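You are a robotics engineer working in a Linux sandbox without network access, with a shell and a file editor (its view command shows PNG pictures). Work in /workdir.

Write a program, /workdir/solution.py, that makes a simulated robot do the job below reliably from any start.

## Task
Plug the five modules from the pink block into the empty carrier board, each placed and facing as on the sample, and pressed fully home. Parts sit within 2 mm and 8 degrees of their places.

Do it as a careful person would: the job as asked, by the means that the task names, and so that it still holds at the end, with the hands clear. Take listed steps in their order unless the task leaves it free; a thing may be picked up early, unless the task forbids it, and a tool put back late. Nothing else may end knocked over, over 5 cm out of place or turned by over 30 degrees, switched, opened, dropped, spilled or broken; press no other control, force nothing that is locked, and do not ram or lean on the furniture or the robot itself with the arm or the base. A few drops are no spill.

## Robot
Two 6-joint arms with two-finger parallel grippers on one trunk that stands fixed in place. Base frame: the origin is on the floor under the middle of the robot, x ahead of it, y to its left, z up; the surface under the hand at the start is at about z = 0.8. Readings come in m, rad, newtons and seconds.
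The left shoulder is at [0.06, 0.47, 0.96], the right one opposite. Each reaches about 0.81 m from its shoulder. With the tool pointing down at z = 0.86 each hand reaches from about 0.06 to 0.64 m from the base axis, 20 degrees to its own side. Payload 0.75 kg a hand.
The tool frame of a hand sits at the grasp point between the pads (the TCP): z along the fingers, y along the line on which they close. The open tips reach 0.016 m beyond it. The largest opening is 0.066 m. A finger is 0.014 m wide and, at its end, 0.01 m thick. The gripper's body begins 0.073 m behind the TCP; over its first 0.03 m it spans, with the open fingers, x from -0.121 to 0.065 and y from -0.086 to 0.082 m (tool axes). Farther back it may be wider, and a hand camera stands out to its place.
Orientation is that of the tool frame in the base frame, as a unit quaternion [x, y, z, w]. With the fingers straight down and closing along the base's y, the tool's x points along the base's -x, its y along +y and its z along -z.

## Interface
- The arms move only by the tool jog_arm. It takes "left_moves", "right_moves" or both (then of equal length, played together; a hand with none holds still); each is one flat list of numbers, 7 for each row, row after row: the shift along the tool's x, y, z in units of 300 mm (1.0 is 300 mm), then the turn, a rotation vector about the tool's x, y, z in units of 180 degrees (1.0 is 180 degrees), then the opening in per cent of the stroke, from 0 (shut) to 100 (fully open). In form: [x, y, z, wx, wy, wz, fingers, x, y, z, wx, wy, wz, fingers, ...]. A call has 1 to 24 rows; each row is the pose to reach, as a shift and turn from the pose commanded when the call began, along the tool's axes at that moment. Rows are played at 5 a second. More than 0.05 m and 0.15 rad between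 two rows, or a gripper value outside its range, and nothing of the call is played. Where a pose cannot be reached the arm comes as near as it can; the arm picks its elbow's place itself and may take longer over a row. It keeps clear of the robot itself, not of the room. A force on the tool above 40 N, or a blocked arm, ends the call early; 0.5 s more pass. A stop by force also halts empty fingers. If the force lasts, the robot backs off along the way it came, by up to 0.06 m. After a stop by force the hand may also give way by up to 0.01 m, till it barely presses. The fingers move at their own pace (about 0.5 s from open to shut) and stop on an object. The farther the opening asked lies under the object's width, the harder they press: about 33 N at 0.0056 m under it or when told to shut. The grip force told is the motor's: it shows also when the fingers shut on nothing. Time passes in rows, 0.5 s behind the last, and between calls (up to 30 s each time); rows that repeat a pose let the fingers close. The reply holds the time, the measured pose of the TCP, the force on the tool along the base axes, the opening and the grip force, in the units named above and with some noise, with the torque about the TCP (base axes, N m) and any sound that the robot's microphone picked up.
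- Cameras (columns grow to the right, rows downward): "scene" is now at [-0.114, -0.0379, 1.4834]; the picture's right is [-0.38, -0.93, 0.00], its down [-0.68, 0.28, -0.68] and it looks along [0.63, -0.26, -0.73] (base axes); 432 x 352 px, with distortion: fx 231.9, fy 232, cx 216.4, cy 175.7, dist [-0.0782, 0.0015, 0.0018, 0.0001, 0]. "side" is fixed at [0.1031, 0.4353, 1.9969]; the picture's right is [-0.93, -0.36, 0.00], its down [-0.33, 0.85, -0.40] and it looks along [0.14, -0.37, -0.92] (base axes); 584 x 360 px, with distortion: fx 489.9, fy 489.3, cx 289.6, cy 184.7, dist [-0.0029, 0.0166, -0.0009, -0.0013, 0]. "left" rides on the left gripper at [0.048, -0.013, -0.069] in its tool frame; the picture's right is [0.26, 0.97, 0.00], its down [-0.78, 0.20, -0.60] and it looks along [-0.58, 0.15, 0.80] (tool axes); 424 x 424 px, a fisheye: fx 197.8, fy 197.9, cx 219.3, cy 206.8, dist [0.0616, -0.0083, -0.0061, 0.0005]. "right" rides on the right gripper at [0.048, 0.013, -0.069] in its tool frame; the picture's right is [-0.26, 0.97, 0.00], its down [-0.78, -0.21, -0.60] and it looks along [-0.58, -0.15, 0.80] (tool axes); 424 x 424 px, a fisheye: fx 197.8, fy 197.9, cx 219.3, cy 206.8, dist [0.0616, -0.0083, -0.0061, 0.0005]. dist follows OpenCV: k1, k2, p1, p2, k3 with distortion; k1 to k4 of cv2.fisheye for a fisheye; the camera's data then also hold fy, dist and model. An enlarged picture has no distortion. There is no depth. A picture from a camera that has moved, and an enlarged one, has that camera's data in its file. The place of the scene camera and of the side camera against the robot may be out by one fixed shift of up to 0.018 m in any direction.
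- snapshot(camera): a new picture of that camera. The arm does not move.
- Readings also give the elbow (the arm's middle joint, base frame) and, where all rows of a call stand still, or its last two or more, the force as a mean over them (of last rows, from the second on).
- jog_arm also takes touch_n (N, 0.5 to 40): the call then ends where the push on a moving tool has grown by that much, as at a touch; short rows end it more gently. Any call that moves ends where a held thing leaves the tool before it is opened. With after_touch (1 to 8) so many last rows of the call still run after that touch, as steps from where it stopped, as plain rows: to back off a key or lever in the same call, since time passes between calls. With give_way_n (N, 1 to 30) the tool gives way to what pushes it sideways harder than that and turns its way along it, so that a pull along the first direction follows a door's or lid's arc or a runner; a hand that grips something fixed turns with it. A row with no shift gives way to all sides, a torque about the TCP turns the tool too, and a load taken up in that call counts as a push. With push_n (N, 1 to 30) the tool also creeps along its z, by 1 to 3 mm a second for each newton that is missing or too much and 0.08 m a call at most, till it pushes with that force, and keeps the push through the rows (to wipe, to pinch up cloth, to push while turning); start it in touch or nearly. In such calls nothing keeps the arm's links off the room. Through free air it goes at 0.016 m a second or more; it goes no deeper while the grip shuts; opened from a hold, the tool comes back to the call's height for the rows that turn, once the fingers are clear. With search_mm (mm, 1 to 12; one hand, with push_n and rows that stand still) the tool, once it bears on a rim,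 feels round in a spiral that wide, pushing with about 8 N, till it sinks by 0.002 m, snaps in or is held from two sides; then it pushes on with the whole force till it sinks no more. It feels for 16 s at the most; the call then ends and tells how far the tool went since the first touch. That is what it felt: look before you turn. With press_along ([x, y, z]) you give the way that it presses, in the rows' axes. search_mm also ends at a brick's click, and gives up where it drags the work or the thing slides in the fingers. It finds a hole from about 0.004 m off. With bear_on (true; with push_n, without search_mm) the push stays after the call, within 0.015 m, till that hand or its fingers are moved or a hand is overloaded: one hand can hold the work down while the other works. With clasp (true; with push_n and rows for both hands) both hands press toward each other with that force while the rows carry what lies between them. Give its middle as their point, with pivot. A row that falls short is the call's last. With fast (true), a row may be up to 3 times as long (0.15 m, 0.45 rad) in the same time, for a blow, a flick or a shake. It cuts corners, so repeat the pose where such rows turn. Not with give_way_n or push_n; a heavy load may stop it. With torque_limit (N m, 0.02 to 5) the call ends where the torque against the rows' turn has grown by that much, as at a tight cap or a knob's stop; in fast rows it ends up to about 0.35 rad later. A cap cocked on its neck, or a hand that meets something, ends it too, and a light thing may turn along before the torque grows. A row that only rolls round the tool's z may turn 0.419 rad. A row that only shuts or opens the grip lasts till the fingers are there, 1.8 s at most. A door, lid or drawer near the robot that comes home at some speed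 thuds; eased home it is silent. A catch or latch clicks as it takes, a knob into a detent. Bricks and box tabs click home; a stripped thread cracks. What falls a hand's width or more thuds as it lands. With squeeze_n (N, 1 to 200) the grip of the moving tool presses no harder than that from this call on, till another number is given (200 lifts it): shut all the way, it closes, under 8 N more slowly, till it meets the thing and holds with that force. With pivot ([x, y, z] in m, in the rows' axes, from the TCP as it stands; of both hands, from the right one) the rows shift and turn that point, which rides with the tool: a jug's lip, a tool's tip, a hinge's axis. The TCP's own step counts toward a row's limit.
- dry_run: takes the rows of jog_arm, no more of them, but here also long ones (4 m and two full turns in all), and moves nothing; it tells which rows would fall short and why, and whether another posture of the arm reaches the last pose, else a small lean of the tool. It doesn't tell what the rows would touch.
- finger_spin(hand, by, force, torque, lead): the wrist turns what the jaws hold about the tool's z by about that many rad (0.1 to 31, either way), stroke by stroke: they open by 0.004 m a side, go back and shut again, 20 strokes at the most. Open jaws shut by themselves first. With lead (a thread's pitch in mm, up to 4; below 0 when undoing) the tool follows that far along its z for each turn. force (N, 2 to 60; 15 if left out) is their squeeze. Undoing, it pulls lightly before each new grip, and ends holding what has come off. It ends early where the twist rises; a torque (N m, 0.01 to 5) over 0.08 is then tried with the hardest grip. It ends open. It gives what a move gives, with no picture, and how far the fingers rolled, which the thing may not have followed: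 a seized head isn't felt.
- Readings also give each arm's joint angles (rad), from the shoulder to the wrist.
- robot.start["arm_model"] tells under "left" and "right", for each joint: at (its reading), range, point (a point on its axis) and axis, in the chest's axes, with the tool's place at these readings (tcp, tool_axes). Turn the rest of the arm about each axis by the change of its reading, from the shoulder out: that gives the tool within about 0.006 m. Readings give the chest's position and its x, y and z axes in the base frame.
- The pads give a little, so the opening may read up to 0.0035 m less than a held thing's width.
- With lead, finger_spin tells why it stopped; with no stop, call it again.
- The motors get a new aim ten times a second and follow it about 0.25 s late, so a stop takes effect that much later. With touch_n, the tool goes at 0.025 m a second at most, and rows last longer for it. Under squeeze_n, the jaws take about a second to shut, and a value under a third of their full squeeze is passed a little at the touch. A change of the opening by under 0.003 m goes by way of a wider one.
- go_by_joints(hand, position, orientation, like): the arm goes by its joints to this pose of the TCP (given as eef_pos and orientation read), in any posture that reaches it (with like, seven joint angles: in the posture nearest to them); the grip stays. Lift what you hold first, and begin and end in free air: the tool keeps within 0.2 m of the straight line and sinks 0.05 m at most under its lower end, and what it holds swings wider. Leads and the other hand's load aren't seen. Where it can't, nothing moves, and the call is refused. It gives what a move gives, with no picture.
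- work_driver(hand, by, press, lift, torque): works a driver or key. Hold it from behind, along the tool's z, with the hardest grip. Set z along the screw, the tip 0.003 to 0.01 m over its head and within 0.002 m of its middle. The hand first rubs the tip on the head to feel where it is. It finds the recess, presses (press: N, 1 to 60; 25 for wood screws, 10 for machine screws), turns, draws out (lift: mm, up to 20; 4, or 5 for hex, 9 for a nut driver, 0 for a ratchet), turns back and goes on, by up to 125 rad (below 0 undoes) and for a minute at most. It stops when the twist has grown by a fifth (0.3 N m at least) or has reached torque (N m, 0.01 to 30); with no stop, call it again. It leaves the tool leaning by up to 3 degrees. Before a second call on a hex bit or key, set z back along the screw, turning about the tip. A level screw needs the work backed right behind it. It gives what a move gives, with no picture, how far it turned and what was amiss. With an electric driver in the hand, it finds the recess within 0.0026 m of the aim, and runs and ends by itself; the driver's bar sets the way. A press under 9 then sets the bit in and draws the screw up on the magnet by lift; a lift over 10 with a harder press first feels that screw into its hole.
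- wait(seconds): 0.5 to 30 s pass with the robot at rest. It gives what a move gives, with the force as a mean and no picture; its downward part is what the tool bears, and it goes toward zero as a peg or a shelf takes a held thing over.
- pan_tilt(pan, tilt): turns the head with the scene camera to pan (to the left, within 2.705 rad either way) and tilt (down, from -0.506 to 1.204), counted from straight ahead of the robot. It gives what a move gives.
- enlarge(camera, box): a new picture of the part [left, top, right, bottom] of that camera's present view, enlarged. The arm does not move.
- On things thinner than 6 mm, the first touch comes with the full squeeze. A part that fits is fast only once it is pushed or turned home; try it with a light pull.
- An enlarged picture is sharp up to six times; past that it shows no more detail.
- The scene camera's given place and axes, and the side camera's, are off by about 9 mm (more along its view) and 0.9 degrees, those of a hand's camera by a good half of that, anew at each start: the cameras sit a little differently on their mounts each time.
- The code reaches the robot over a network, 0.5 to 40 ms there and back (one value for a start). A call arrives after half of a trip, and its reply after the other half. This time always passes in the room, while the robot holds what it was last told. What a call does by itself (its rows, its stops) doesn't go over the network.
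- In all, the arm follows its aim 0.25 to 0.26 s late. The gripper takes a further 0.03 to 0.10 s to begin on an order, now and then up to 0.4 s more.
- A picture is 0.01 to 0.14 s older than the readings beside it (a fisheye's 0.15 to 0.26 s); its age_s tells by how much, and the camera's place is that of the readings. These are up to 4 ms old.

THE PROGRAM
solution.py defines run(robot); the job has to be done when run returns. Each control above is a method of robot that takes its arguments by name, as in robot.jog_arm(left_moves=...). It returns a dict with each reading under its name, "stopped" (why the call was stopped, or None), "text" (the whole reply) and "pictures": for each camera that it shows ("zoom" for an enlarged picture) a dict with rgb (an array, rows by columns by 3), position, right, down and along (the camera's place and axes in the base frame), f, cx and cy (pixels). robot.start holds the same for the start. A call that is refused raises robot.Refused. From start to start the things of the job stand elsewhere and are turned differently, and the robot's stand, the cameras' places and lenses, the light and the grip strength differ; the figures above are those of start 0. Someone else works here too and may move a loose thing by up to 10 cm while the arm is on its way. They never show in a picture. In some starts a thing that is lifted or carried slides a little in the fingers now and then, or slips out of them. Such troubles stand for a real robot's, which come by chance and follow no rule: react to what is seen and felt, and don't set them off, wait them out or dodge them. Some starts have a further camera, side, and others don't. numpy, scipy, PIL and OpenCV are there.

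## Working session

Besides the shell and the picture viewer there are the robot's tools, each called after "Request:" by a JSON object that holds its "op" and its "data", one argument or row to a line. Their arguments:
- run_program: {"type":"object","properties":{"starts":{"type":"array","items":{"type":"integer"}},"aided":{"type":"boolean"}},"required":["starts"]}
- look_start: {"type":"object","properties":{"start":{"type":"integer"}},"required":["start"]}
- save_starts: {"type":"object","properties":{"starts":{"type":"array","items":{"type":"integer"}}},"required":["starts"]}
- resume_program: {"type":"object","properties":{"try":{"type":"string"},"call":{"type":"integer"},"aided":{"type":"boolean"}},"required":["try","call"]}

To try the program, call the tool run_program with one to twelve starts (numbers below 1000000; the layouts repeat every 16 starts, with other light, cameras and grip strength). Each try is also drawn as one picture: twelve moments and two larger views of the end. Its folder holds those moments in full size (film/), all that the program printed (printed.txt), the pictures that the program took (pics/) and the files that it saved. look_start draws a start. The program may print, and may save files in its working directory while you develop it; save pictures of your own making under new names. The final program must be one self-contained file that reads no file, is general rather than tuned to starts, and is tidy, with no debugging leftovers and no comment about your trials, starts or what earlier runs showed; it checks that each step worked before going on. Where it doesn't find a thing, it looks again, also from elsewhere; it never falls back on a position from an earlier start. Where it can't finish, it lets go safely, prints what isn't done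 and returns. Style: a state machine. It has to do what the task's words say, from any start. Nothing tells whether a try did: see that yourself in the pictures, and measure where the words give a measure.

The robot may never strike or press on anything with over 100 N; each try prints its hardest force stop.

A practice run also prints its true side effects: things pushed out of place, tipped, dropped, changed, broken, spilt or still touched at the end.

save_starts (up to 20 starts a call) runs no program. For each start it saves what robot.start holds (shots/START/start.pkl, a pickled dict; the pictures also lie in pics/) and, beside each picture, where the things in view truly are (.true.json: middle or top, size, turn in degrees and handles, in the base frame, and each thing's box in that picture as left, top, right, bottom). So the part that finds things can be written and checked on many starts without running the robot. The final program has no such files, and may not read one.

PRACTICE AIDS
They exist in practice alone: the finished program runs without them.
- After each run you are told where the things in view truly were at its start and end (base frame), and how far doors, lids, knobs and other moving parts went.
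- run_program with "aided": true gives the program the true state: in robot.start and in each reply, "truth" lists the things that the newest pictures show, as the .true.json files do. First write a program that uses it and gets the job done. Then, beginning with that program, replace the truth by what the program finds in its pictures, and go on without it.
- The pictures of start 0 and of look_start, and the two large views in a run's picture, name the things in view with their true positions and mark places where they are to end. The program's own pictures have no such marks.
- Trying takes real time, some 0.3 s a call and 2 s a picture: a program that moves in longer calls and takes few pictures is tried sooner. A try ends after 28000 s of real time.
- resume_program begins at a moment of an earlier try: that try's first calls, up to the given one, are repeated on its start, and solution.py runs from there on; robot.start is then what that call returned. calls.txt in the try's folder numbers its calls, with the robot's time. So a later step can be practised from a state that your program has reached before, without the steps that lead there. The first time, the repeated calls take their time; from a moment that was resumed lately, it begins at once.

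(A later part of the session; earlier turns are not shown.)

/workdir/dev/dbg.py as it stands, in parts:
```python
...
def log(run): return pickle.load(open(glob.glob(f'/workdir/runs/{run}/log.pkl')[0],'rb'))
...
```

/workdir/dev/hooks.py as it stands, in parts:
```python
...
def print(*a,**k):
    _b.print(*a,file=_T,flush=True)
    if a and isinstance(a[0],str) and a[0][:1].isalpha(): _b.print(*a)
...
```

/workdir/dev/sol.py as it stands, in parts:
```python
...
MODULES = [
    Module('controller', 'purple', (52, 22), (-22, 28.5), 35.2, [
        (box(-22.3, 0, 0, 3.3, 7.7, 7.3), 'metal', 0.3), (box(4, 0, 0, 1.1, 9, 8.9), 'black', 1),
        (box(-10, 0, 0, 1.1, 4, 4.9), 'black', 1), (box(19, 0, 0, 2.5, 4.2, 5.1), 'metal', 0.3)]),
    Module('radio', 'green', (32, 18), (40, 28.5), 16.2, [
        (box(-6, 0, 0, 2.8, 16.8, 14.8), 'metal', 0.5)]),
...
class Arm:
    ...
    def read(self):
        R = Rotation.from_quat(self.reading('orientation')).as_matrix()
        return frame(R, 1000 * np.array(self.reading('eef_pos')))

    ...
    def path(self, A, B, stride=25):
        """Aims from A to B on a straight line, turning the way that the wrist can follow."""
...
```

View /workdir/v/t.png

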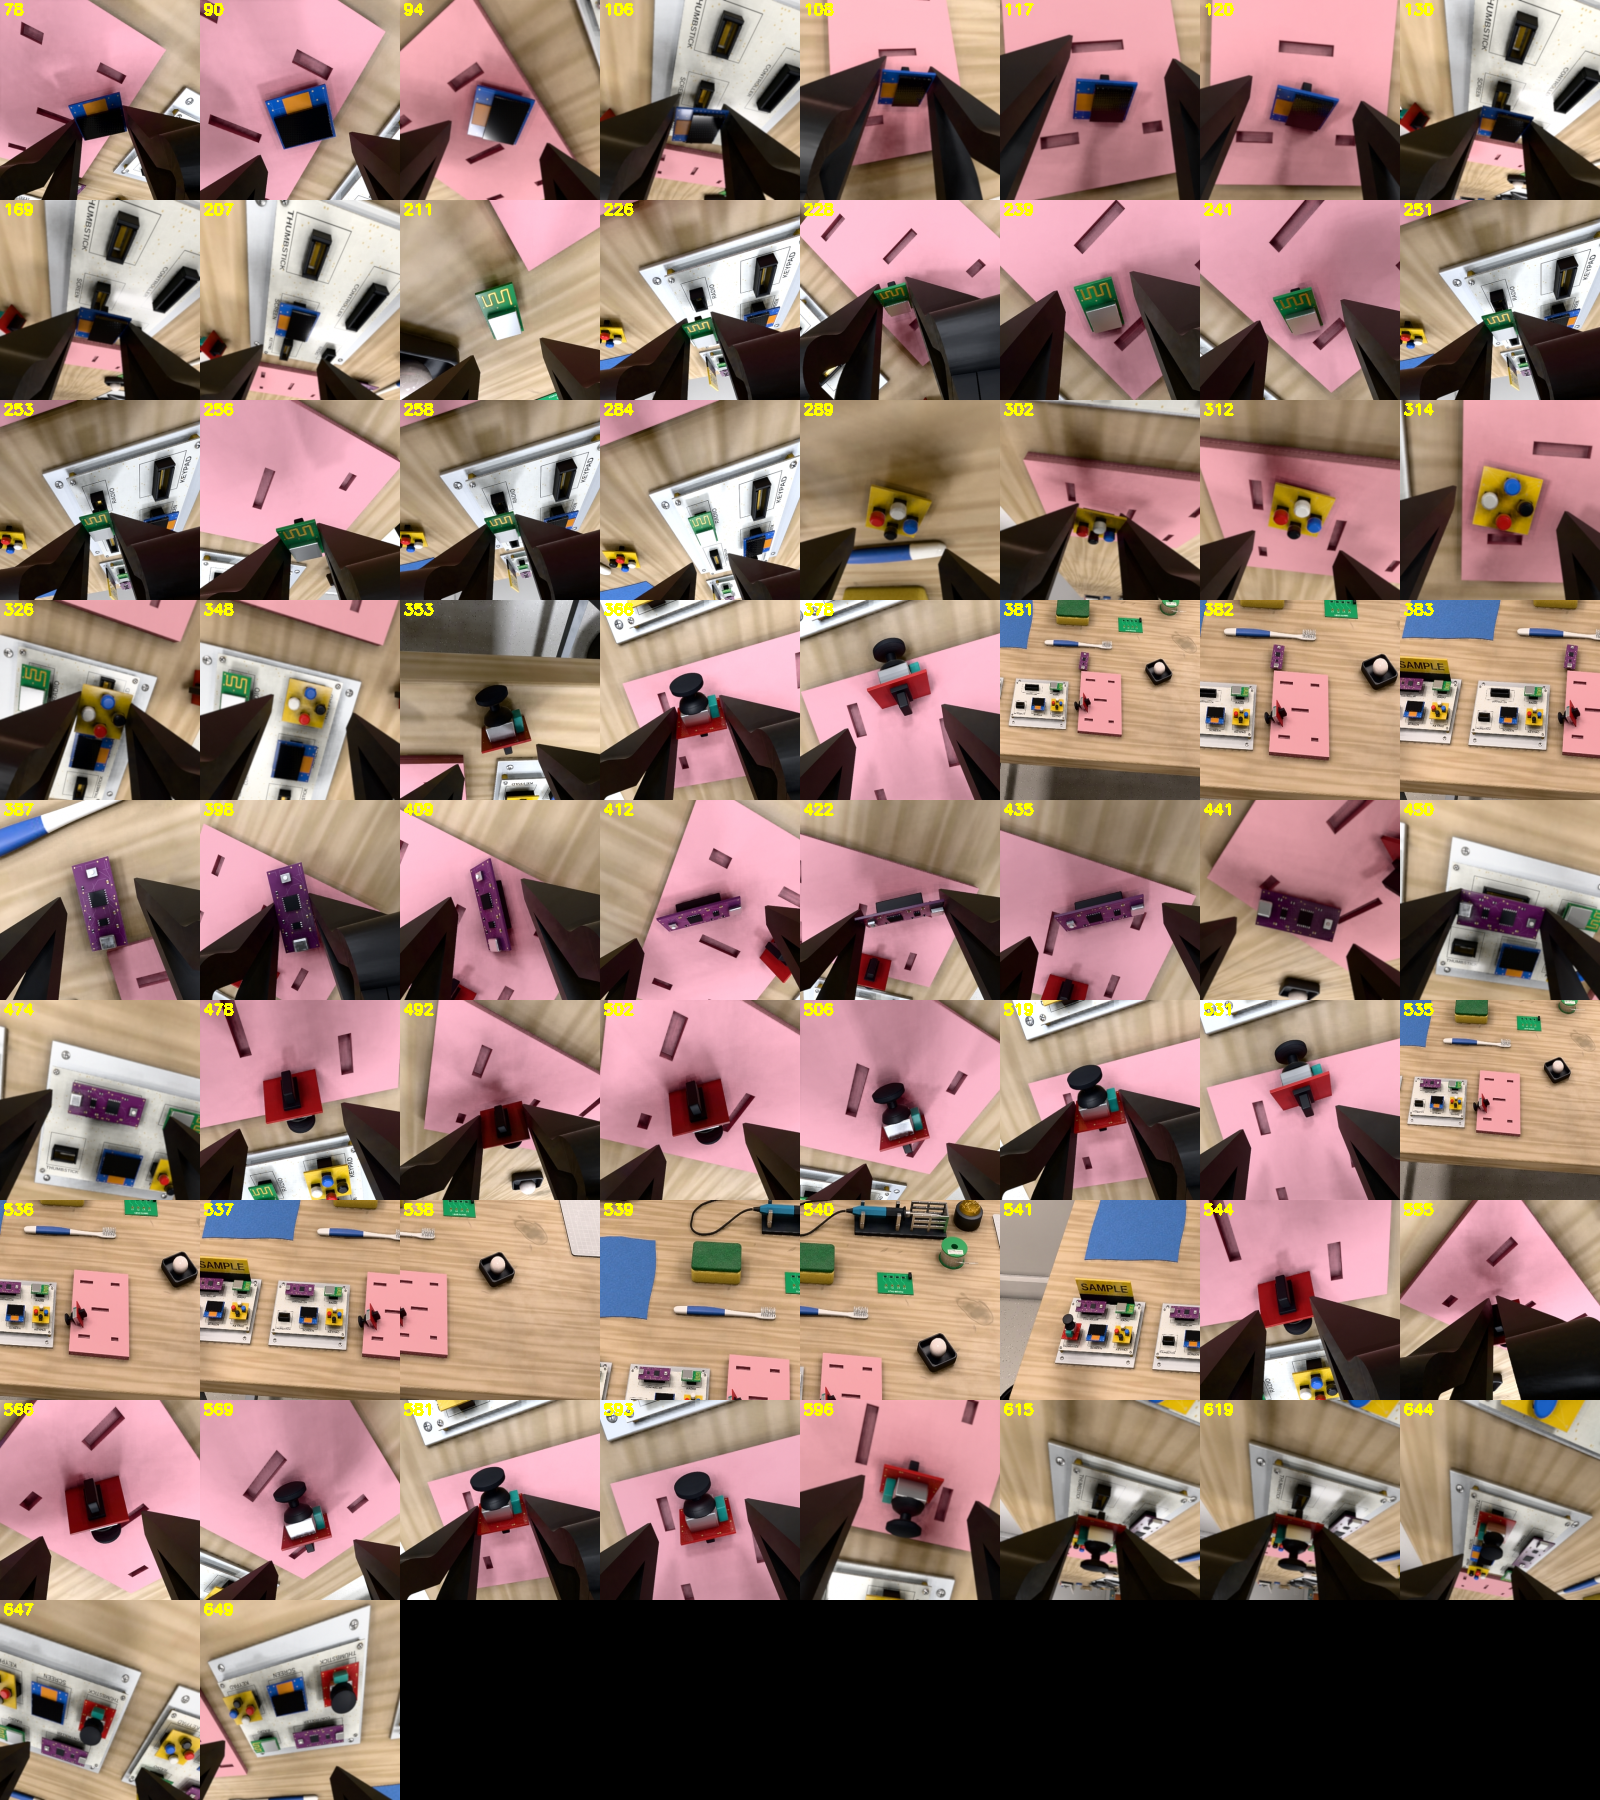

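```bash
cd /workdir && cat src/40_plan.py
```

```text
# ---------------------------------------------------------------- the bench and the choice of moves

class Bench:
    """What is known of the things on the table."""

    def __init__(self):
        self.carrier = self.sample = self.block = self.tray = None
        self.facing = {}        # module: its turn on the sample
        self.loose = {}         # module: its pose
        self.mounted = {}       # module: its pose on the carrier

    def seat(self, module):
        return self.carrier @ module.seat(self.facing[module])

    def without_others(self, module):
        """The bench as it will be if this module is left to the last."""
        later = copy.copy(self)
        later.loose = {module: self.loose[module]}
        later.mounted = {m: m.seat(self.facing[m]) for m in MODULES if m is not module}
        return later

    def things(self, but=None):
        """(shape, pose) of all that has been found."""
        things = [(BOARD, self.carrier), (SAMPLE_SPACE, self.sample), (BLOCK, self.block), (TRAY, self.tray)]
        return [thing for thing in things if thing[1] is not None] + self.modules(but)

    def modules(self, but=None):
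        poses = {**self.loose, **{module: self.carrier @ pose for module, pose in self.mounted.items()}}
        return [(module.shape, pose) for module, pose in poses.items() if module is not but]


class Relief:
    """The heights of the given things on a 1 mm grid over the table."""

    CORNER, SIZE = np.array([0, -800]), np.array([1000, 1600])

    def __init__(self, things):
        heights = np.full(self.SIZE, TABLE, np.float32)
        parts = [apply(pose, part[0]) for shape, pose in things for part in shape.parts]
        for corners in sorted(parts, key=lambda corners: corners[:, 2].max()):
            cells = (corners[:, :2] - self.CORNER)[:, ::-1].round().astype(np.int32)
            cv2.fillConvexPoly(heights, cv2.convexHull(cells), corners[:, 2].max())
        self.widened = {0: heights}

    def at(self, points, room=0):
        """The greatest height within that much room of each point."""
        if room not in self.widened:
            disc = cv2.getStructuringElement(cv2.MORPH_ELLIPSE if room < 10 else cv2.MORPH_RECT, (2 * room + 1,) * 2)
            self.widened[room] = cv2.dilate(self.widened[0], disc)
        cells = np.clip((points[..., :2] - self.CORNER).round().astype(int), 0, self.SIZE - 1)
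        return self.widened[room][cells[..., 0], cells[..., 1]]

    def clearance(self, points, room):
        return (points[..., 2] - self.at(points, room)).min(-1)


PAD_WIDTH = 14.0
# Points on one finger: x, y outward from its inner face, z.  The pad is swept in closing; behind it the finger flares.
PAD = [(x * PAD_WIDTH / 2, y, z) for xs, ys, z in [((-1, -0.33, 0.33, 1), (0, 5, 10), TIP), ((-1, 1), (0, 10), TIP - 8)]
       for x in xs for y in ys]
FLARE = [(x, y, z) for width, depth, z in [(10, 11, -4), (14, 16, -17), (18, 21, -30), (20, 28, -50)]
         for x in (-width, width) for y in (3, depth)]
FINGER = np.array(PAD + FLARE, float)
SIGHT = np.array([-0.47, 0, 0.88])      # the way from a hand's camera to what it takes, in the tool frame
GRASP = np.dtype([
    ('pose', float, (4, 4)),    # the tool in the module's frame
    ('width', float),           # of what the pads hold
    ('span', float),            # of the whole module, along the line on which they close
    ('room', float),            # beside what they hold, on the way down
    ('depth', float),           # how far they reach past it
    ('cost', float),
    ('plain', bool),            # central, deep and roomy
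    ('exact', bool)])           # closing leaves the module as it lies


def exact_grasps(module):
    """Ways to hold the module by two opposite edges of its board or, from below, by its plug."""
    grasps = []
    for quarter, pitch in itertools.product(range(4), np.arange(-180, 180, 6) * DEG):
        level, across = pointing(quarter * math.pi / 2), 1 - quarter % 2
        R, span = level @ turn(Y * pitch), module.size[across]
        awkward = quarter % 2 + 4 * max(0, 1 - abs((R @ SIGHT)[2]) / 0.5)
        holds = [(slide * level[:, 0] - Z * PCB / 2, span, depth, shallow + aside)
                 for depth, shallow in ((5.5, 0), (2.5, 1.5))
                 for slide, aside in ((0, 0), (-5, 1.2), (5, 1.2), (-9, 3), (9, 3))]
        if math.cos(pitch) < -0.45:
            clear = COLLAR_END + 1.3 + PAD_WIDTH / 2 * abs(math.sin(pitch)) - 5.5 * math.cos(pitch)
            holds.append((-Z * clear, module.plug_size[across], 5.5, 0))
        for (point, width, depth, cost), (room, tight) in itertools.product(holds, ((5, 0), (3, 1))):
            pose = frame(R, point - (TIP - depth) * R[:, 2])
            grasps.append((pose, width, span, room, depth, cost + tight + awkward, cost + tight == 0, True))
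    return np.array(grasps, GRASP)


def rough_grasps(shape, pose):
    """A last resort: ways to close round the whole shape as it lies, only to bring it to a better place."""
    corners, centroid = apply(pose, shape.corners), apply(pose, shape.centroid)
    grasps = []
    for yaw, lean in itertools.product(np.arange(0, 360, 10) * DEG, np.arange(-48, 49, 12) * DEG):
        R = pointing(yaw) @ turn(Y * lean)
        across = (corners - centroid) @ R[:, 1]
        span = np.ptp(across)
        tip = centroid + R[:, 1] * (across.min() + span / 2) + R[:, 2] * 5.5
        tip[2] = max(tip[2], corners[:, 2].min() + 1.5 + PAD_WIDTH / 2 * abs(math.sin(lean)))
        grasps.append((inv(pose) @ frame(R, tip - TIP * R[:, 2]), span, span, 5, 7, 10 + span / 3, False, False))
    return np.array(grasps, GRASP)


def rest_tilts(shape, steepest):
    """(turn when let go, turn once settled, cost) for tilts at which the shape stays, or surely falls more upright.

    A lopsided module is let go leaning slightly to its heavy side, lest it rock over that way."""
    lean = turn(-X * shape.centroid[1] * 1.5 * DEG)
    tilts = []
    for axis in (X, Y):
        tried = [side * tilt for side in (-1, 1) for tilt in (15, 60, 72, 84, 100)] + [0, 180] * (axis is X)
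        for tilt in sorted({*tried, *(shape.settled(axis, tilt) or tilt * (axis is Y) for tilt in tried)}):
            end = shape.settled(axis, tilt)
            fall = abs(tilt) - abs(end)
            sure = shape.settled(axis, tilt - 5) == end == shape.settled(axis, tilt + 5)
            if sure and abs(tilt) <= steepest and (fall == 0 or 3 < fall < 50):
                cost = 2 * (end != 0) + (4 + fall / 20) * (fall > 0)
                tilts.append((turn(axis * tilt * DEG) @ lean, turn(axis * end * DEG), cost))
    return tilts


@dataclass
class Move:
    """One module to be taken by one arm, either to its seat or to a rest on the pink block."""
    cost: float
    module: Module
    arm: Arm
    grasp: np.void
    rest: np.ndarray = None     # the pose of setting down in the block's frame; None for the seat


class Planner:
    """Chooses for one module the arm, the grasp and, where no grasp reaches both ends, a rest in between."""

    RELAY = 5.0             # the cost of setting a module down and taking it anew

    def __init__(self, bench, arms, module, pose, failures=()):
        self.bench, self.arms, self.module, self.pose, self.failures = bench, arms, module, pose, failures
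        self.relief = Relief(bench.things(but=module))
        self.grasps = np.concatenate([exact_grasps(module), rough_grasps(module.shape, pose)])

    def effort(self, arm, poses, grasps):
        """For each pose of the module and each grasp: how hard it is for the arm to be there."""
        lean = np.arccos(np.clip(-poses[:, 2, :3] @ grasps['pose'][:, :3, 2].T, -1, 1))
        cost = np.full(lean.shape, np.inf)
        index = np.nonzero(lean < 56 * DEG)
        tools = poses[index[0]] @ grasps['pose'][index[1]]
        ease = np.minimum(arm.ease(tools), arm.ease(shift(Z * 35) @ tools))
        index, ease, tools = tuple(i[ease > 0] for i in index), ease[ease > 0], tools[ease > 0]
        grasps = grasps[index[1]]
        finger = np.tile(FINGER, (len(tools), 1, 1))
        finger[..., 1] += grasps['width'][:, None] / 2 + grasps['room'][:, None] * (FINGER[:, 1] > 0)
        fingers, body = (points @ tools[:, :3, :3].transpose(0, 2, 1) + tools[:, None, :3, 3]
                         for points in (np.concatenate([finger, finger * (1, -1, 1)], 1), GRIPPER_BODY))
        touching = -0.5 - self.relief.clearance(fingers, 1)
        cost[index] = ((lean[index] / (20 * DEG))**2 + 5 * np.clip(1 - ease, 0, 1)**2
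                       + 1.5 * np.clip(1 - self.relief.clearance(fingers, 3) / 2, 0, 1)
                       + np.where(touching > 0, 15 + 5 * touching, 0)
                       + 4 * np.clip((TABLE + 45 - body[..., 2].min(-1)) / 25, 0, 1)
                       + np.where((touching > 5) | (self.relief.clearance(body, 15) < 6), np.inf, 0))
        for hand, failed in self.failures:
            alike = (norm(tools[:, :3, 3] - failed[:3, 3]) < 15) & (tools[:, :3, 0] @ failed[:3, 0] > 0.97)
            cost[index] += 3 * alike * (hand == arm.hand)
        return cost

    @cached_property
    def rests(self):
        """Poses to set the module down in, in the block's frame, and what each costs from there up to the seat."""
        shape, block = self.module.shape, self.bench.block
        tilts = rest_tilts(shape, max(62, angle(self.pose[:3, 2], Z) / DEG + 20))
        spots = [np.array([x, y, 0.0]) for x in (-28, 0, 28) for y in (-24, 28)]
        spots = [spot for spot in spots if self.relief.at(apply(block, spot), 36) < block[2, 3] + 1]
        released, lying, risk = [], [], []
        for spot, yaw, (before, after, cost) in itertools.product(spots, range(0, 360, 20), tilts):
            for poses, tilt in ((released, before), (lying, after)):
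                R = turn(Z * yaw * DEG) @ tilt
                poses.append(frame(R, spot + Z * shape.height(R) - R @ shape.middle))
            risk.append(cost + self.RELAY)
        released, lying = np.reshape(released, (-1, 4, 4)), np.reshape(lying, (-1, 4, 4))
        plain = self.grasps[self.grasps['plain']]
        taking, leaving, seating = (np.hstack([self.effort(arm, poses, plain) for arm in self.arms]) for poses in
                                    (block @ lying, block @ released, self.bench.seat(self.module)[None]))
        taking += np.tile(plain['cost'], len(self.arms))
        onward = seating
        for _ in range(4):
            remaining = risk + (taking + onward).min(1)
            onward = np.minimum(seating, (leaving + remaining[:, None]).min(0, initial=np.inf))
        return released, remaining

    def best(self, arm, grasps, taking, bound=np.inf):
        """The best move with one of these grasps, given the cost of taking with each; rests only under the bound."""
        lever = norm(grasps['pose'][:, :2, 3] + grasps['pose'][:, :2, 2] * (TIP - grasps['depth'][:, None]))
        seating = taking + self.effort(arm, self.bench.seat(self.module)[None], grasps)[0] + (lever / 3.3)**2
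        seating[~grasps['exact']] = np.inf
        move = Move(seating.min(), self.module, arm, grasps[seating.argmin()])
        chosen = np.flatnonzero(taking + self.RELAY + 1 < min(move.cost, bound))
        if len(chosen):
            rests, remaining = self.rests
            chosen = chosen[np.argsort(taking[chosen])[:200]]
            costs = taking[chosen] + self.effort(arm, self.bench.block @ rests, grasps[chosen]) + remaining[:, None]
            if costs.min(initial=np.inf) < move.cost:
                rest, grasp = np.unravel_index(costs.argmin(), costs.shape)
                move = Move(costs.min(), self.module, arm, grasps[chosen[grasp]], rests[rest])
        return move

    def move(self, arm, bound=np.inf, keep=None):
        """The arm's best move for the module as it lies; keep is a pose of the tool whose turn is preferred."""
        corners = apply(self.pose, self.module.shape.corners)
        afloat = self.relief.clearance(corners[[corners[:, 2].argmin()]], 0)
        pose = shift(-Z * afloat) @ self.pose if abs(afloat) < 5 else self.pose
        taking = self.grasps['cost'] + self.effort(arm, pose[None], self.grasps)[0]
        if keep is not None:
            trace = ((pose @ self.grasps['pose'])[:, :3, :3] * keep[:3, :3]).sum((1, 2))
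            taking += 2 * ((trace - 1) / 2 < math.cos(15 * DEG))
        return self.best(arm, self.grasps, taking, bound)

    def easiest(self):
        """The best move of either arm; direct ones are tried first, as they rule out most of the rests."""
        move = min((self.move(arm, 0) for arm in self.arms), key=lambda move: move.cost)
        for arm in self.arms:
            move = min(move, self.move(arm, move.cost), key=lambda move: move.cost)
        return move
```

```bash
cd /workdir && cat src/30_arm.py
```

```text
# ---------------------------------------------------------------- the robot

DOWN = np.diag([-1.0, 1.0, -1.0])
FLANGE = np.array([[0.0, 0.0, 1.0], [0.0, 1.0, 0.0], [-1.0, 0.0, 0.0]])
FULL_GAP = 66.1
GRIPPER_BODY = np.array([(x, side * y, z) for side in (-1, 0, 1) for x, y, z in [
    (-110, 25, -95), (-121, 25, -119), (-70, 25, -80), (66, 25, -80), (55, 25, -68),
    (-25, 86, -73), (25, 86, -73)]], float)
JOINT_LOW = np.array([-2.9, -2.6, 0.42, -1.7, 0.35, -2.9])
JOINT_HIGH = np.array([2.9, -0.1, 2.6, 1.7, 2.1, 2.9])
JOINT_EASE = np.array([0.1, 0.1, 0.4, 0.2, 0.15, 0.1])      # the distance from a limit at which a joint works well
USUAL_LEADS = np.array([[-0.003, -0.035, -0.014, 0, 0, 0],  # how far a joint's aim lies from it as it turns back
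                        [0.003, -0.004, 0.001, 0, 0, 0]])   # and as it turns forward
FEEDBACK = np.array([0.7, 0.7, 0.5, 0.4, 0.3, 0.5])         # the share of each joint's lag made up for in a step


class Setback(Exception):
    """A step did not work out; the message says what was seen or felt."""


def pointing(yaw, lean=(0, 0)):
    """A tool pointing down, turned by the yaw, its wrist leaning by the given angles toward x and y."""
    return turn(np.cross(Z, (*lean, 0))) @ turn(Z * yaw) @ DOWN


class Body:
    """The robot's calls, its newest readings and the sounds it has heard."""

    def __init__(self, robot):
        self.robot, self.readings, self.sounds = robot, robot.start, []

    def call(self, name, **arguments):
        try:
            reply = getattr(self.robot, name)(**arguments)
        except self.robot.Refused as refusal:
            raise Setback(f'{name} was refused: {refusal}') from refusal
        if 'left_eef_pos' in reply:
            self.readings = reply
        if reply.get('heard'):
            self.sounds.append(str(reply['heard']))
        return reply

    def enlarge(self, camera, lens, place, radius):
        """An enlarged picture of a ball round the place; lens is the camera's whole view, at its present pose."""
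        along = unit(place - lens.eye)
        right = unit(np.cross(along, lens.pose[:3, 1]))
        a = np.linspace(0, 2 * math.pi, 16)[:, None]
        pixels = lens.project(place + radius * (np.cos(a) * right + np.sin(a) * np.cross(along, right)))
        low = np.clip(pixels.min(0), 0, lens.size - 40)
        high = np.clip(pixels.max(0) + 1, low + 30, lens.size)
        return View(self.call('enlarge', camera=camera, box=[int(v) for v in (*low, *high)])['pictures']['zoom'])


class Head:
    """The scene camera."""

    def __init__(self, body):
        self.body = body
        self.lens = View(body.readings['pictures']['scene'])

    def face(self, place):
        way = place - self.lens.eye
        self.body.call('pan_tilt', pan=math.atan2(way[1], way[0]), tilt=min(1.2, math.atan2(-way[2], norm(way[:2]))))
        self.body.call('wait', seconds=0.5)
        self.lens = View(self.body.call('snapshot', camera='scene')['pictures']['scene'])

    def look(self, place, radius):
        return self.body.enlarge('scene', self.lens, place, radius)


class Arm:
    """One arm with its gripper and camera.

    The motors' readings differ from where the fingers truly are.  Poses named 'read' or 'aim' are
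    in the readings' terms; all others are true poses, by way of the calibration in self.errors.
    """

    def __init__(self, body, hand):
        self.body, self.hand = body, hand
        start = body.readings
        model = start['arm_model'][hand]
        chest = frame(np.transpose(start['chest axes']), 1000 * np.array(start['chest position']))
        joints = apply(chest, 1000 * np.array([*model['point'], model['tcp']]))
        self.shoulder = joints[1]
        self.side = np.sign(self.shoulder[1])
        self.upper, self.fore, self.wrist = norm(np.diff(joints[[1, 3, 5, 7]], axis=0))
        self.errors = np.zeros(15)      # joint offsets, the tool's shift and turn, the arm's shift
        self.sightings = []
        self.aim = self.read()
        self.wanted = None              # the joint angles that the last steering step was to reach
        self.astray = True              # whether the robot's own aim is unknown, as at first and after a stop
        self.leads = USUAL_LEADS.copy()
        self.friction = 0.0             # the push that is read while the tool sinks freely
        self.opening = self.gap
        self.lens = View(start['pictures'][hand])
        self.given_mount = inv(self.aim) @ self.lens.pose
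        self.mount = self.given_mount

    # -- kinematics

    def chain(self, a):
        upper = turn(Z * a[0]) @ turn(Y * a[1])
        fore = upper @ turn(Y * a[2])
        hand = fore @ turn(X * a[3]) @ turn(Y * a[4]) @ turn(X * a[5])
        reach = self.upper * upper[:, 0] + self.fore * fore[:, 0] + self.wrist * hand[:, 0]
        return frame(hand @ FLANGE, self.shoulder + reach)

    def angles(self, T):
        """The joint angles for a pose, or for each of a stack of poses."""
        x, y, z = np.moveaxis(T[..., :3, 3] - self.wrist * T[..., :3, 2] - self.shoulder, -1, 0)
        cosine = (x * x + y * y + z * z - self.upper**2 - self.fore**2) / (2 * self.upper * self.fore)
        bend = np.arccos(np.clip(cosine, -1, math.cos(0.3)))
        waist = np.arctan2(y, x)
        rise = np.arctan2(z, np.hypot(x, y))
        shoulder = -rise - np.arctan2(self.fore * np.sin(bend), self.upper + self.fore * np.cos(bend))
        slope = shoulder + bend
        along = np.stack([np.cos(waist) * np.cos(slope), np.sin(waist) * np.cos(slope), -np.sin(slope)], -1)
        across = np.stack([-np.sin(waist), np.cos(waist), 0 * waist], -1)
        R = np.stack([along, across, np.cross(along, across)], -2) @ T[..., :3, :3] @ FLANGE.T
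        return np.stack([waist, shoulder, bend, np.arctan2(R[..., 1, 0], -R[..., 2, 0]),
                         np.arccos(np.clip(R[..., 0, 0], -1, 1)), np.arctan2(R[..., 0, 1], R[..., 0, 2])], -1)

    def true(self, read, errors=None):
        e = self.errors if errors is None else errors
        return shift(e[12:]) @ self.chain(self.angles(read) + e[:6]) @ frame(turn(e[9:12]), e[6:9])

    def joints_for(self, T):
        e = self.errors
        return self.angles(shift(-e[12:]) @ T @ inv(frame(turn(e[9:12]), e[6:9]))) - e[:6]

    def ease(self, T):
        """How well the arm reaches the pose: below 0 not at all, from 1 on with ease."""
        a = self.joints_for(T)
        return (np.minimum(a - JOINT_LOW, JOINT_HIGH - a) / JOINT_EASE).min(-1)

    def learn(self, view, seen, known):
        """Refine the calibration from a landmark that lies at the known pose and was seen at another."""
        self.sightings.append((self.angles(view.read), known @ inv(seen) @ view.tool))
        usual = np.repeat((0.02, 0.06, 1, 0.006, 20), 3)
        scatter = np.repeat((0.6, 0.003), 3)

        def misfit(x):
            e = x * usual
            before, after = shift(e[12:]), frame(turn(e[9:12]), e[6:9])
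            return np.concatenate([x, *(offset(before @ self.chain(a + e[:6]) @ after, tool) / scatter
                                        for a, tool in self.sightings)])
        self.errors = usual * least_squares(misfit, self.errors / usual, loss='soft_l1', f_scale=2, max_nfev=12).x

    # -- readings

    def reading(self, name):
        return self.body.readings[f'{self.hand}_{name}']

    def read(self):
        R = Rotation.from_quat(self.reading('orientation')).as_matrix()
        return frame(R, 1000 * np.array(self.reading('eef_pos')))

    @property
    def tool(self):
        return self.true(self.read())

    @property
    def gap(self):
        return 1000 * self.reading('finger_gap')

    @property
    def push(self):
        """The upward force on the tool, with the joints' friction in it."""
        return self.reading('force')[2]

    def look(self, place, radius):
        self.lens.pose = self.tool @ self.mount
        view = self.body.enlarge(self.hand, self.lens, place, radius)
        view.read = view.pose @ inv(self.given_mount)
        view.tool = self.true(view.read)
        view.pose = view.tool @ self.mount
        view.screens = [(finger_shape(self.gap, 75), view.tool)]
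        return view

    def viewpoints(self, place, distances):
        """Poses in reach from which the camera sees the place between the open fingers, nearest first."""
        outward = unit((place - self.shoulder)[:2])
        eye, poses = self.mount[:3, 3], []
        for distance, through, lean, yaw in itertools.product(distances, (28, -10), (0, 15, 30), range(0, 360, 30)):
            R = pointing(yaw * DEG, -outward * lean * DEG)
            sight = unit((through, 0, TIP) - eye)
            if (R @ sight)[2] < -0.6:
                poses.append(frame(R, place - R @ (eye + distance * sight)))
        return [T for T in poses if T[2, 3] > TABLE + 90 and apply(T, GRIPPER_BODY)[:, 2].min() > TABLE + 110
                and T[0, 3] > 200 and self.ease(shift(Z * 30) @ T) > 0.6]

    # -- motion

    def play(self, aims, opening=None, **options):
        """Play rows of aims; a stop on the way raises a Setback."""
        self.opening = min(self.opening if opening is None else opening, FULL_GAP)
        for first in range(0, len(aims), 24):
            rows, origin = [], inv(self.aim)
            for aim in aims[first:first + 24]:
                step = origin @ aim
                rows += [*step[:3, 3] / 300, *turn_of(step[:3, :3]) / math.pi, 100 * (self.opening / FULL_GAP)]
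            reply = self.body.call('jog_arm', **{f'{self.hand}_moves': [float(v) for v in rows]}, **options)
            self.aim = aim
            if reply['stopped']:
                self.aim, self.wanted, self.astray = self.read(), None, True
                raise Setback(f'the {self.hand} arm stopped: {reply["stopped"]}')

    def path(self, A, B, stride=25):
        """Aims from A to B on a straight line, turning the way that the wrist can follow."""
        yaw = heading(A[:3, :3] @ DOWN)
        change = self.angles(B) - self.angles(A)
        sweep = change[0] - change[5]
        sweep += (heading(B[:3, :3] @ DOWN) - yaw - sweep + math.pi) % (2 * math.pi) - math.pi
        rotation = math.hypot(sweep, angle(A[:3, 2], B[:3, 2]))
        count = max(1, math.ceil(max(norm(B[:3, 3] - A[:3, 3]) / stride, rotation / 0.11)))
        blends = [(A + (B - A) * share, yaw + sweep * share) for share in np.arange(1, count + 1) / count]
        return [frame(swing(Z, -T[:3, 2]) @ turn(Z * turned) @ DOWN, T[:3, 3]) for T, turned in blends]

    def move(self, *poses, opening=None):
        """Go through the poses on straight lines, each big joint's aim leading the way that it turns."""
        track = [self.read()]
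        for T in poses:
            track += self.path(track[-1], self.chain(self.joints_for(T)))
        joints = self.angles(np.array(track))
        turning = np.diff(joints, axis=0)
        joints += np.where(np.vstack([turning[0], turning]) > 0, self.leads[1], self.leads[0])
        aims = self.path(self.aim, self.chain(joints[0]), 47) + [self.chain(a) for a in joints[1:]]
        self.wanted = None
        self.play(aims + aims[-1:], opening)
        lead = self.angles(self.aim) - self.angles(self.read())
        for joint, turned in enumerate(turning[-1, :3]):
            if abs(turned) > 0.012:
                self.leads[int(turned > 0), joint] += 0.4 * (lead[joint] - self.leads[int(turned > 0), joint])

    def travel(self, T, height, opening=None):
        """Go up, across with the tool at least that high over the table, and down to the pose."""
        here = self.tool
        top = max(TABLE + height, min(here[2, 3], T[2, 3]))
        corners = [shift(Z * (top - P[2, 3])) @ P for P in (here, T) if P[2, 3] < top - 3]
        self.move(*corners, T, opening=opening)

    def park(self):
        T = frame(pointing(0), (330, self.side * 450, TABLE + 240))
        if norm(offset(self.tool, T)[:3]) > 60:
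            self.travel(T, 130)

    def steer(self, T):
        """One short step toward the pose; each joint's aim leads by what friction has lately held back.

        The shoulder is slow to turn back, so the tool rather leans a little about its tip."""
        now, wanted = self.angles(self.read()), self.joints_for(T)
        if wanted[1] < now[1]:
            lean = 0.01 * (now[1] - wanted[1]) / (self.joints_for(self.leaning(T, 0.01))[1] - wanted[1])
            if abs(lean) < 1.2 * DEG:
                wanted = self.joints_for(self.leaning(T, lean))
        last = now if self.wanted is None else self.wanted
        lead = self.angles(self.aim) - last + FEEDBACK * (last - now)
        if wanted[1] > now[1] + 0.002:
            lead[1] = max(lead[1], self.leads[1, 1] - 0.002)
        if wanted[1] < now[1] - 0.003:
            lead[1] = min(lead[1], self.leads[0, 1] + 0.002)
        self.wanted = wanted
        self.play(self.path(self.aim, self.chain(wanted + lead), 12))

    def leaning(self, T, lean):
        """The pose turned about the fingers' tip, away from the shoulder."""
        tip = shift(apply(T, Z * TIP))
        axis = unit(np.cross(Z, T[:3, 3] - self.shoulder))
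        return tip @ frame(turn(axis * lean)) @ inv(tip) @ T

    def height_over(self, T):
        return self.tool[2, 3] - T[2, 3]

    def lower(self, T, step):
        """Steer down the vertical through the pose until there or held up; gives the height that is left."""
        height, stalls = self.height_over(T), 0
        miss = offset(self.tool, T)
        if norm(miss[:2]) > 5 or norm(miss[3:]) > 2 * DEG:
            self.move(shift(Z * (height + 8)) @ T, shift(Z * height) @ T)
            height = self.height_over(T)
        while height > 0.6 and stalls < (2 if self.push > self.friction + 3.5 else 4):
            stride = min(2.0 if stalls else step, height)
            self.steer(shift(Z * (height - stride)) @ T)
            sunk, height = height - self.height_over(T), self.height_over(T)
            stalls = stalls + 1 if sunk < max(0.3, 0.2 * stride) else 0
            if sunk > 2.5 and sunk > 0.8 * stride:
                self.friction += 0.6 * (self.push - self.friction)
        return height

    def centre(self, T, within):
        """Steer until the tool is that near the vertical through the pose, or as near as it comes."""
        for _ in range(6):
            miss = offset(self.tool, T)
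            if norm(miss[:2]) < within and norm(miss[3:]) < 1.6 * DEG:
                return
            self.steer(shift(-Z * miss[2]) @ T)

    def grip(self, opening):
        """Move the fingers, with the aim where friction holds the joints, so the tool neither presses nor sinks."""
        self.wanted = None
        self.play(self.path(self.aim, self.chain(self.angles(self.read()) + 0.8 * self.leads.mean(0))))
        self.play([self.aim] * 3, opening)

    def back_off(self):
        """Rise clear of the table and, where need be, agree with the robot on the aim."""
        rise = TABLE + (110 if self.astray else 70) - self.tool[2, 3]
        if rise > 0:
            self.move(shift(Z * rise) @ self.tool)
        if self.astray:
            aim = self.read()
            self.body.call('go_by_joints', hand=self.hand, position=(aim[:3, 3] / 1000).tolist(),
                           orientation=Rotation.from_matrix(aim[:3, :3]).as_quat().tolist(),
                           like=list(self.reading('joint angles')))
            self.aim, self.astray = aim, False
```

```bash
cd /workdir/dev && cat hooks.py | head -70; cat trailer.py; cat brief.sh; ls ../runs | sed 's/_start.*//' | uniq -c | tr '\n' ';'; sed -n 1,25p dbg.py
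```

```text
# ---- dev hooks
import builtins as _b
_T=open('trace.txt','w')
def print(*a,**k):
    _b.print(*a,file=_T,flush=True)
    if a and isinstance(a[0],str) and a[0][:1].isalpha(): _b.print(*a)
def _D(x): return np.round(x/np.repeat((1,DEG),3),1)
def _wrap(owner,name,after):
    get=(lambda:owner[name]) if isinstance(owner,dict) else (lambda:getattr(owner,name))
    f=get()
    def g(*a,**k):
        r=f(*a,**k);after(r,*a,**k);return r
    if isinstance(owner,dict): owner[name]=g
    else: setattr(owner,name,g)
_J=[]
def _state(name):
    f=getattr(Job,name)
    def g(self):
        _J[:]=[self];m=self.move
        print('[%d t%.0f] %s %s'%(sum(n!='note' for n,*_ in _LOG)-1,self.body.readings['t'],name.upper(),m.module.colour if m else ''))
        r=f(self)
        if name in('plan','approach','align') and self.move and (name!='align' or self.move is not m):
            mv=self.move;G=mv.grasp['pose'];Q=self.destination();P=self.bench.loose.get(mv.module,Q)
            d=lambda T:'%d/%.2f'%(angle(T[:3,2],-Z)/DEG*np.sign(T[2,0]+1e-6),mv.arm.joints_for(T)[2])
            print('   move %s %s%s c%.1f g%.1f d%.1f %s>%s %s'%(mv.module.colour,mv.arm.hand[0].upper(),('Y' if abs(G[1,1])>.5 else 'X')+('rough' if not mv.grasp['exact'] else 'plug' if mv.grasp['width'] not in mv.module.size else ''),mv.cost,mv.grasp['cost'],mv.grasp['depth'],d(P@G),d(Q@G),'' if mv.rest is None else 'REST%d'%(angle(mv.rest[:3,2],Z)/DEG)))
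        if name=='grasp': print('   gap',self.move.arm.gap-self.move.grasp['width'],'held',_D(offset(inv(self.move.grasp['pose']),self.held)))
        if name=='align': print('   held',_D(offset(inv(m.grasp['pose']),self.held)),'goal',_D(offset(self.destination()@inv(self.held),self.goal)) if r is not State.CARRY else '')
        if name=='survey': print('   ',[(T[:2,3].round(),round(heading(T)/DEG,1)) for T in(self.bench.carrier,self.bench.sample,self.bench.block)])
        if name=='read_sample': print('   ',list(self.bench.facing.values()))
        return r
    setattr(Job,name,g)
for _s in State:
    if _s is not State.DONE:_state(_s.value)
def _who(n=2): return [x.function for x in _ins.stack(0)[n:n+6]]
def _fit(r,view,shape,*a,**k):
    w=[x for x in _who(3) if x!='g']
    if w[0] in('fit_whole',) : return
    _show(r,view,shape,w[0])
def _show(r,view,shape,who):
    name={id(BOARD):'board',id(SAMPLE):'sample',id(BLOCK):'block',id(TRAY):'tray',**{id(m.shape):m.colour for m in MODULES}}.get(id(shape),'fingers')
    note('fit',who=who,name=name,pose=r.pose,cam=view.pose,screens=[T for _,T in view.screens],edges=r.edges,colours=r.colours,gap=_J[0].move.arm.gap if _J[0].move else 0)
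    print('     fit %s %s e%.2f c%.2f d%.2f'%(who,name,r.edges,r.colours,r.doubt),r.pose[:3,3].round(1),'yaw %.1f tilt %.1f'%(heading(r.pose)/DEG,angle(r.pose[:3,2],Z)/DEG))
_wrap(globals(),'fit_edges',_fit)
_wrap(globals(),'fit_resting',lambda r,view,shape,*a,**k:None if 'identify' in _who(3)[:2] else _show(r,view,shape,'rest'))
_wrap(globals(),'identify',lambda r,view,m,place,*a:_show(r,view,m.shape,'identify') if r else (note('nofit',name=m.colour,place=place,cam=view.pose,args=a),print('     no',m.colour,place.round())))
_wrap(Job,'sits_home',lambda r,*a:print('     sits_home',a[2].colour,r))
def _steer(r,arm,T):
    j=_J[0];w=_who(3)
    if 'plug_in' in w or 'set_down' in w: print('       ',_D(offset(j.goal,arm.tool))[:3],arm.push,j.body.readings.get('heard') or '')
    elif 'grasp' in w: print('       ',_D(offset(j.bench.loose[j.move.module]@j.move.grasp['pose'],arm.tool))[:3],arm.push)
_wrap(Arm,'steer',_steer)

# ---- dev logging (not in the final file)
import pickle as _pk, time as _time, traceback as _tb, inspect as _ins
np.set_printoptions(precision=2, suppress=True, linewidth=200)
_LOG = []
class _Spy:
    def __init__(s, robot): s._r = robot; s.start = robot.start; s.Refused = robot.Refused; _LOG.append(('start', {}, robot.start, ''))
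    def __getattr__(s, name):
        def f(**k):
            r = getattr(s._r, name)(**k)
            _LOG.append((name, k, r, '<'.join(x.function for x in _ins.stack(0)[2:7]))); return r
        return f
def note(kind, **k): _LOG.append(('note', k, {}, kind))
_run = run
def run(robot):
    t = _time.time(); c = _time.process_time()
    try: _run(_Spy(robot))
    except Exception: _tb.print_exc(file=__import__('sys').stdout)
    finally:
        _pk.dump(_LOG, open('log.pkl', 'wb'))
        print('wall %.0f cpu %.0f pictures %d' % (_time.time() - t, _time.process_time() - c, sum(n in ('enlarge', 'snapshot') for n, *_ in _LOG)))
#!/bin/bash
# brief.sh RUN : moves and setbacks
for r in "$@"; do f=/workdir/runs/$r/trace.txt; [ -f $f ] || f=/workdir/runs/$r/printed.txt
echo "== $r"; awk '/^\[/{s=$1" "$2" "$3} /^   move/{if(s~/PLAN/)print s,$0} /^[a-zA-Z]/{print s,"!!",$0}' $f | cut -c1-150; done
      1 002;      1 003;      1 004;      1 005;      1 006;      2 007;      1 008;      1 009;      1 010;      1 011;      2 012;      4 013;      6 014;      8 015;      6 016;      6 017;      4 018;      4 019;      8 020;      8 021;     12 022;import os
os.environ['OPENBLAS_NUM_THREADS']='1'
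from sol import *
import pickle,time,glob
np.set_printoptions(precision=2,suppress=True,linewidth=220)
def log(run): return pickle.load(open(glob.glob(f'/workdir/runs/{run}/log.pkl')[0],'rb'))
def wr(n, im): cv2.imwrite('/workdir/v/' + n + '.png', im[:, :, ::-1])
def mosaic(n, ims, cols=3):
    h = max(i.shape[0] for i in ims); w = max(i.shape[1] for i in ims)
    W = np.zeros((h * -(-len(ims) // cols), w * min(cols, len(ims)), 3), np.uint8)
    for k, i in enumerate(ims): W[h * (k // cols):, w * (k % cols):][:i.shape[0], :i.shape[1]] = i
    wr(n, W)
def draw(view, items=(), s=1, text='', screens=()):
    im = cv2.resize(view.rgb.astype(np.uint8), None, fx=s, fy=s, interpolation=cv2.INTER_CUBIC if s>1 else cv2.INTER_AREA)
    for shape,T in items:
        for p in outline(view, shape, T, screens)[1]:
            cv2.circle(im, tuple(int(x) for x in ((p + 0.5) * s - 0.5) * 16), 12, (0, 255, 255), -1, cv2.LINE_AA, 4)
    for i,l in enumerate(text.split('\n')):
        cv2.putText(im,l,(3,13+14*i),0,0.45,(0,0,0),3);cv2.putText(im,l,(3,13+14*i),0,0.45,(255,255,255),1)
    return im
def notes(L):
    pic=None;last=L[0][2]
    for n,k,r,t in L:
        if 'left_eef_pos' in r:last=r
        if n=='enlarge':pic=r['pictures']['zoom']
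```

```bash
cd /workdir/dev && cat > seated.py <<'EOF'
from dbg import *
import os
rows=[]
for d in sorted(glob.glob('/workdir/runs/01[3-9]_*')):
    if not os.path.exists(d+'/log.pkl'): continue
    L=pickle.load(open(d+'/log.pkl','rb'))
    last={};snaps=0;heard=[]
    for n,k,r,t in L:
        if r.get('heard'): heard.append(str(r['heard']))
        for th in r.get('truth',[]) or []:
            nm=th.get('name','')
            if 'module' in nm: last[nm.split()[0]]=th.get('middle')
    tr=open(d+'/trace.txt').read() if os.path.exists(d+'/trace.txt') else ''
    print(os.path.basename(d),'snaps',sum('snap' in h or 'click' in h for h in heard),'all' if 'All five' in tr else 'NOT',{k[:2]:round(1000*v[2],1) for k,v in sorted(last.items())})
print(set(heard))
EOF
python3 seated.py
```

```text
Traceback (most recent call last):
  File "/workdir/dev/seated.py", line 14, in <module>
    print(os.path.basename(d),'snaps',sum('snap' in h or 'click' in h for h in heard),'all' if 'All five' in tr else 'NOT',{k[:2]:round(1000*v[2],1) for k,v in sorted(last.items())})
                                                                                                                                             ~^^^
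TypeError: 'NoneType' object is not subscriptable
```

```bash
cd /workdir/dev && python3 - <<'EOF'
from dbg import *
L=log('019_start0')
print(str(L[0][2]['truth'])[:700])
EOF
```

```text
[{'name': 'purple controller module', 'centre': [0.34, -0.213, 0.808], 'size': [0.052, 0.022, 0.015], 'yaw': -92.0, 'tilt': 0, 'foot_top_z': [0.8, 0.815]}, {'name': 'green radio module', 'centre': [0.286, -0.076, 0.808], 'size': [0.032, 0.018, 0.015], 'yaw': 161.0, 'tilt': 0, 'foot_top_z': [0.8, 0.815]}, {'name': 'red thumbstick module', 'centre': [0.41, -0.169, 0.819], 'size': [0.028, 0.03, 0.038], 'yaw': 124.0, 'tilt': 0, 'foot_top_z': [0.8, 0.838]}, {'name': 'blue screen module', 'centre': [0.292, -0.011, 0.807], 'size': [0.032, 0.03, 0.015], 'yaw': -132.0, 'tilt': 0, 'foot_top_z': [0.8, 0.815]}, {'name': 'yellow keypad module', 'centre': [0.487, -0.026, 0.81], 'size': [0.03, 0.03, 0.02],
```

```bash
cd /workdir/dev && sed -i "s/last\[nm.split()\[0\]\]=th.get('middle')/last[nm.split()[0]]=th/; s/{k\[:2\]:round(1000\*v\[2\],1) for k,v in sorted(last.items())}/' '.join('%s %d(%d-%d)t%d'%(k[:2],round(1000*v['centre'][2])%100,*[round(1000*z)%100 for z in v['foot_top_z']],v['tilt']) for k,v in sorted(last.items()))/" seated.py && python3 seated.py
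```

```text
013_start15 snaps 5 NOT bl 20(13-27)t0 gr 20(12-28)t0 pu 20(13-28)t0 re 32(13-51)t0 ye 23(13-33)t0
013_start2 snaps 4 NOT bl 20(13-27)t0 gr 20(12-28)t0 pu 20(13-28)t0 re 19(0-38)t0 ye 23(13-33)t0
013_start4 snaps 4 NOT bl 20(13-27)t0 gr 8(0-15)t0 pu 20(13-28)t0 re 32(13-51)t0 ye 23(13-33)t0
013_start9 snaps 5 NOT bl 20(13-27)t0 gr 20(12-28)t2 pu 20(13-28)t0 re 32(13-51)t0 ye 23(13-33)t0
014_start10 snaps 5 all bl 20(13-27)t0 gr 20(12-28)t0 pu 20(13-28)t0 re 32(13-51)t0 ye 23(13-33)t0
014_start3 snaps 5 all bl 20(12-27)t1 gr 20(12-28)t1 pu 20(13-28)t0 re 32(13-51)t0 ye 23(13-33)t0
014_start5 snaps 5 all bl 20(12-27)t0 gr 20(12-28)t2 pu 20(13-28)t0 re 32(13-51)t0 ye 23(12-33)t1
014_start6 snaps 6 all bl 20(13-27)t0 gr 20(12-28)t0 pu 20(13-28)t0 re 32(13-51)t0 ye 23(13-33)t0
014_start7 snaps 5 all bl 20(13-27)t0 gr 20(12-28)t0 pu 21(13-29)t1 re 32(12-51)t1 ye 23(12-33)t0
014_start8 snaps 6 all bl 20(13-27)t0 gr 20(12-28)t0 pu 20(13-28)t0 re 32(13-51)t0 ye 23(12-33)t0
015_start16 snaps 5 all bl 20(13-27)t0 gr 20(12-28)t0 pu 20(13-28)t0 re 32(13-51)t0 ye 23(13-33)t0
015_start17 snaps 5 all bl 20(12-27)t0 gr 20(12-28)t0 pu 20(13-28)t0 re 32(13-51)t0 ye 23(13-33)t0
015_start18 snaps 5 all bl 20(13-27)t0 gr 20(12-28)t0 pu 20(13-28)t0 re 32(13-51)t0 ye 23(12-33)t0
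015_start20 snaps 5 all bl 20(12-27)t0 gr 20(12-28)t1 pu 20(13-28)t0 re 32(12-51)t2 ye 23(13-33)t0
015_start27 snaps 5 all bl 20(13-27)t0 gr 20(12-28)t0 pu 20(13-28)t0 re 32(13-51)t0 ye 23(13-33)t0
015_start28 snaps 5 all bl 20(12-27)t0 gr 20(12-28)t0 pu 20(12-28)t1 re 32(13-51)t0 ye 23(12-33)t0
015_start29 snaps 5 all bl 20(12-27)t0 gr 20(12-28)t0 pu 20(13-28)t0 re 32(13-51)t0 ye 23(12-33)t0
016_start33 snaps 5 all bl 20(13-27)t0 gr 20(12-28)t0 pu 20(13-28)t0 re 32(13-51)t0 ye 23(12-33)t0
016_start40 snaps 5 all bl 20(12-28)t1 gr 20(12-28)t0 pu 20(13-28)t0 re 32(13-51)t0 ye 23(12-33)t0
017_start35 snaps 5 all bl 20(12-27)t0 gr 20(13-28)t0 pu 20(13-28)t0 re 32(13-51)t0 ye 23(13-33)t0
017_start44 snaps 5 all bl 20(13-27)t0 gr 20(12-28)t0 pu 20(13-28)t0 re 32(13-51)t0 ye 23(13-33)t0
017_start46 snaps 5 all bl 20(12-27)t1 gr 20(12-28)t0 pu 20(13-28)t0 re 32(12-51)t1 ye 23(13-33)t0
018_start30 snaps 5 all bl 20(12-27)t0 gr 20(12-28)t0 pu 20(13-28)t0 re 32(12-53)t4 ye 23(13-33)t0
018_start38 snaps 6 all bl 20(13-27)t0 gr 20(12-28)t0 pu 20(13-28)t0 re 32(12-51)t1 ye 23(12-33)t0
018_start7 snaps 5 all bl 20(13-27)t0 gr 20(12-28)t0 pu 20(13-28)t0 re 32(12-51)t1 ye 23(13-33)t0
019_start0 snaps 0 NOT bl 16(1-31)t38 gr 8(0-15)t0 pu 8(0-15)t0 re 19(0-38)t0 ye 10(0-20)t0
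019_start12 snaps 0 NOT bl 16(1-31)t38 gr 8(0-15)t0 pu 8(0-15)t0 re 16(92-40)t38 ye 10(0-20)t0
019_start3 snaps 0 NOT bl 16(9-24)t0 gr 8(0-15)t0 pu 8(0-15)t0 re 19(0-38)t0 ye 10(0-20)t0
019_start7 snaps 0 NOT bl 16(1-31)t38 gr 8(0-15)t0 pu 8(0-15)t0 re 19(0-38)t0 ye 10(0-20)t0
set()
```

```bash
cd /workdir && cp solution.py dev/solution_022.py && cat ed.py dev/ed.py 2>/dev/null | head -20; cd dev && python3 -c "
from sol import *
for m in MODULES: print(m.name, round(m.shape.radius,1), m.size, m.socket)"; cat inject_drop.py
```

```text
def sub(p,a,b,n=1):
    p='/workdir/'+p;s=open(p).read();assert s.count(a)>=1,('missing',a);assert n==0 or s.count(a)==n,('count',s.count(a),a);open(p,'w').write(s.replace(a,b))
def between(p,a,b,new):
    p='/workdir/'+p;s=open(p).read();i=s.index(a);j=s.index(b,i+1) if b else len(s);open(p,'w').write(s[:i]+new+s[j:])
controller 28.6 [52 22] (-22, 28.5)
radio 18.9 [32 18] (40, 28.5)
screen 22.4 [32 30] (0, -19.5)
keypad 21.3 [30 30] (45, -19.5)
thumbstick 22.1 [28 30] (-45, -19.5)

# ---- injected drops
_carry=Job.carry
def _dropping(self):
    if not hasattr(self,'rng'): self.rng=np.random.default_rng(int(abs(self.bench.carrier[0,3])*1000));self.drops=0
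    if self.drops<3 and self.misses==0 and self.rng.random()<0.55:
        self.drops+=1;arm=self.move.arm;f=self.rng.choice([0.1,0.4,0.7,0.85,1.0])
        real=arm.play
        def cut(aims,opening=None,**k):
            arm.play=real;del arm.play
            real(aims[:max(2,int(len(aims)*f))],opening)
            print('drop injected at',f,self.move.module.colour,(arm.tool@self.held)[:3,3].round())
            real([arm.aim]*3,FULL_GAP);real([arm.aim]*3,0)
            arm.aim,arm.wanted,arm.astray=arm.read(),None,True
            raise Setback('injected')
        arm.play=cut
    return _carry(self)
Job.carry=_dropping
```

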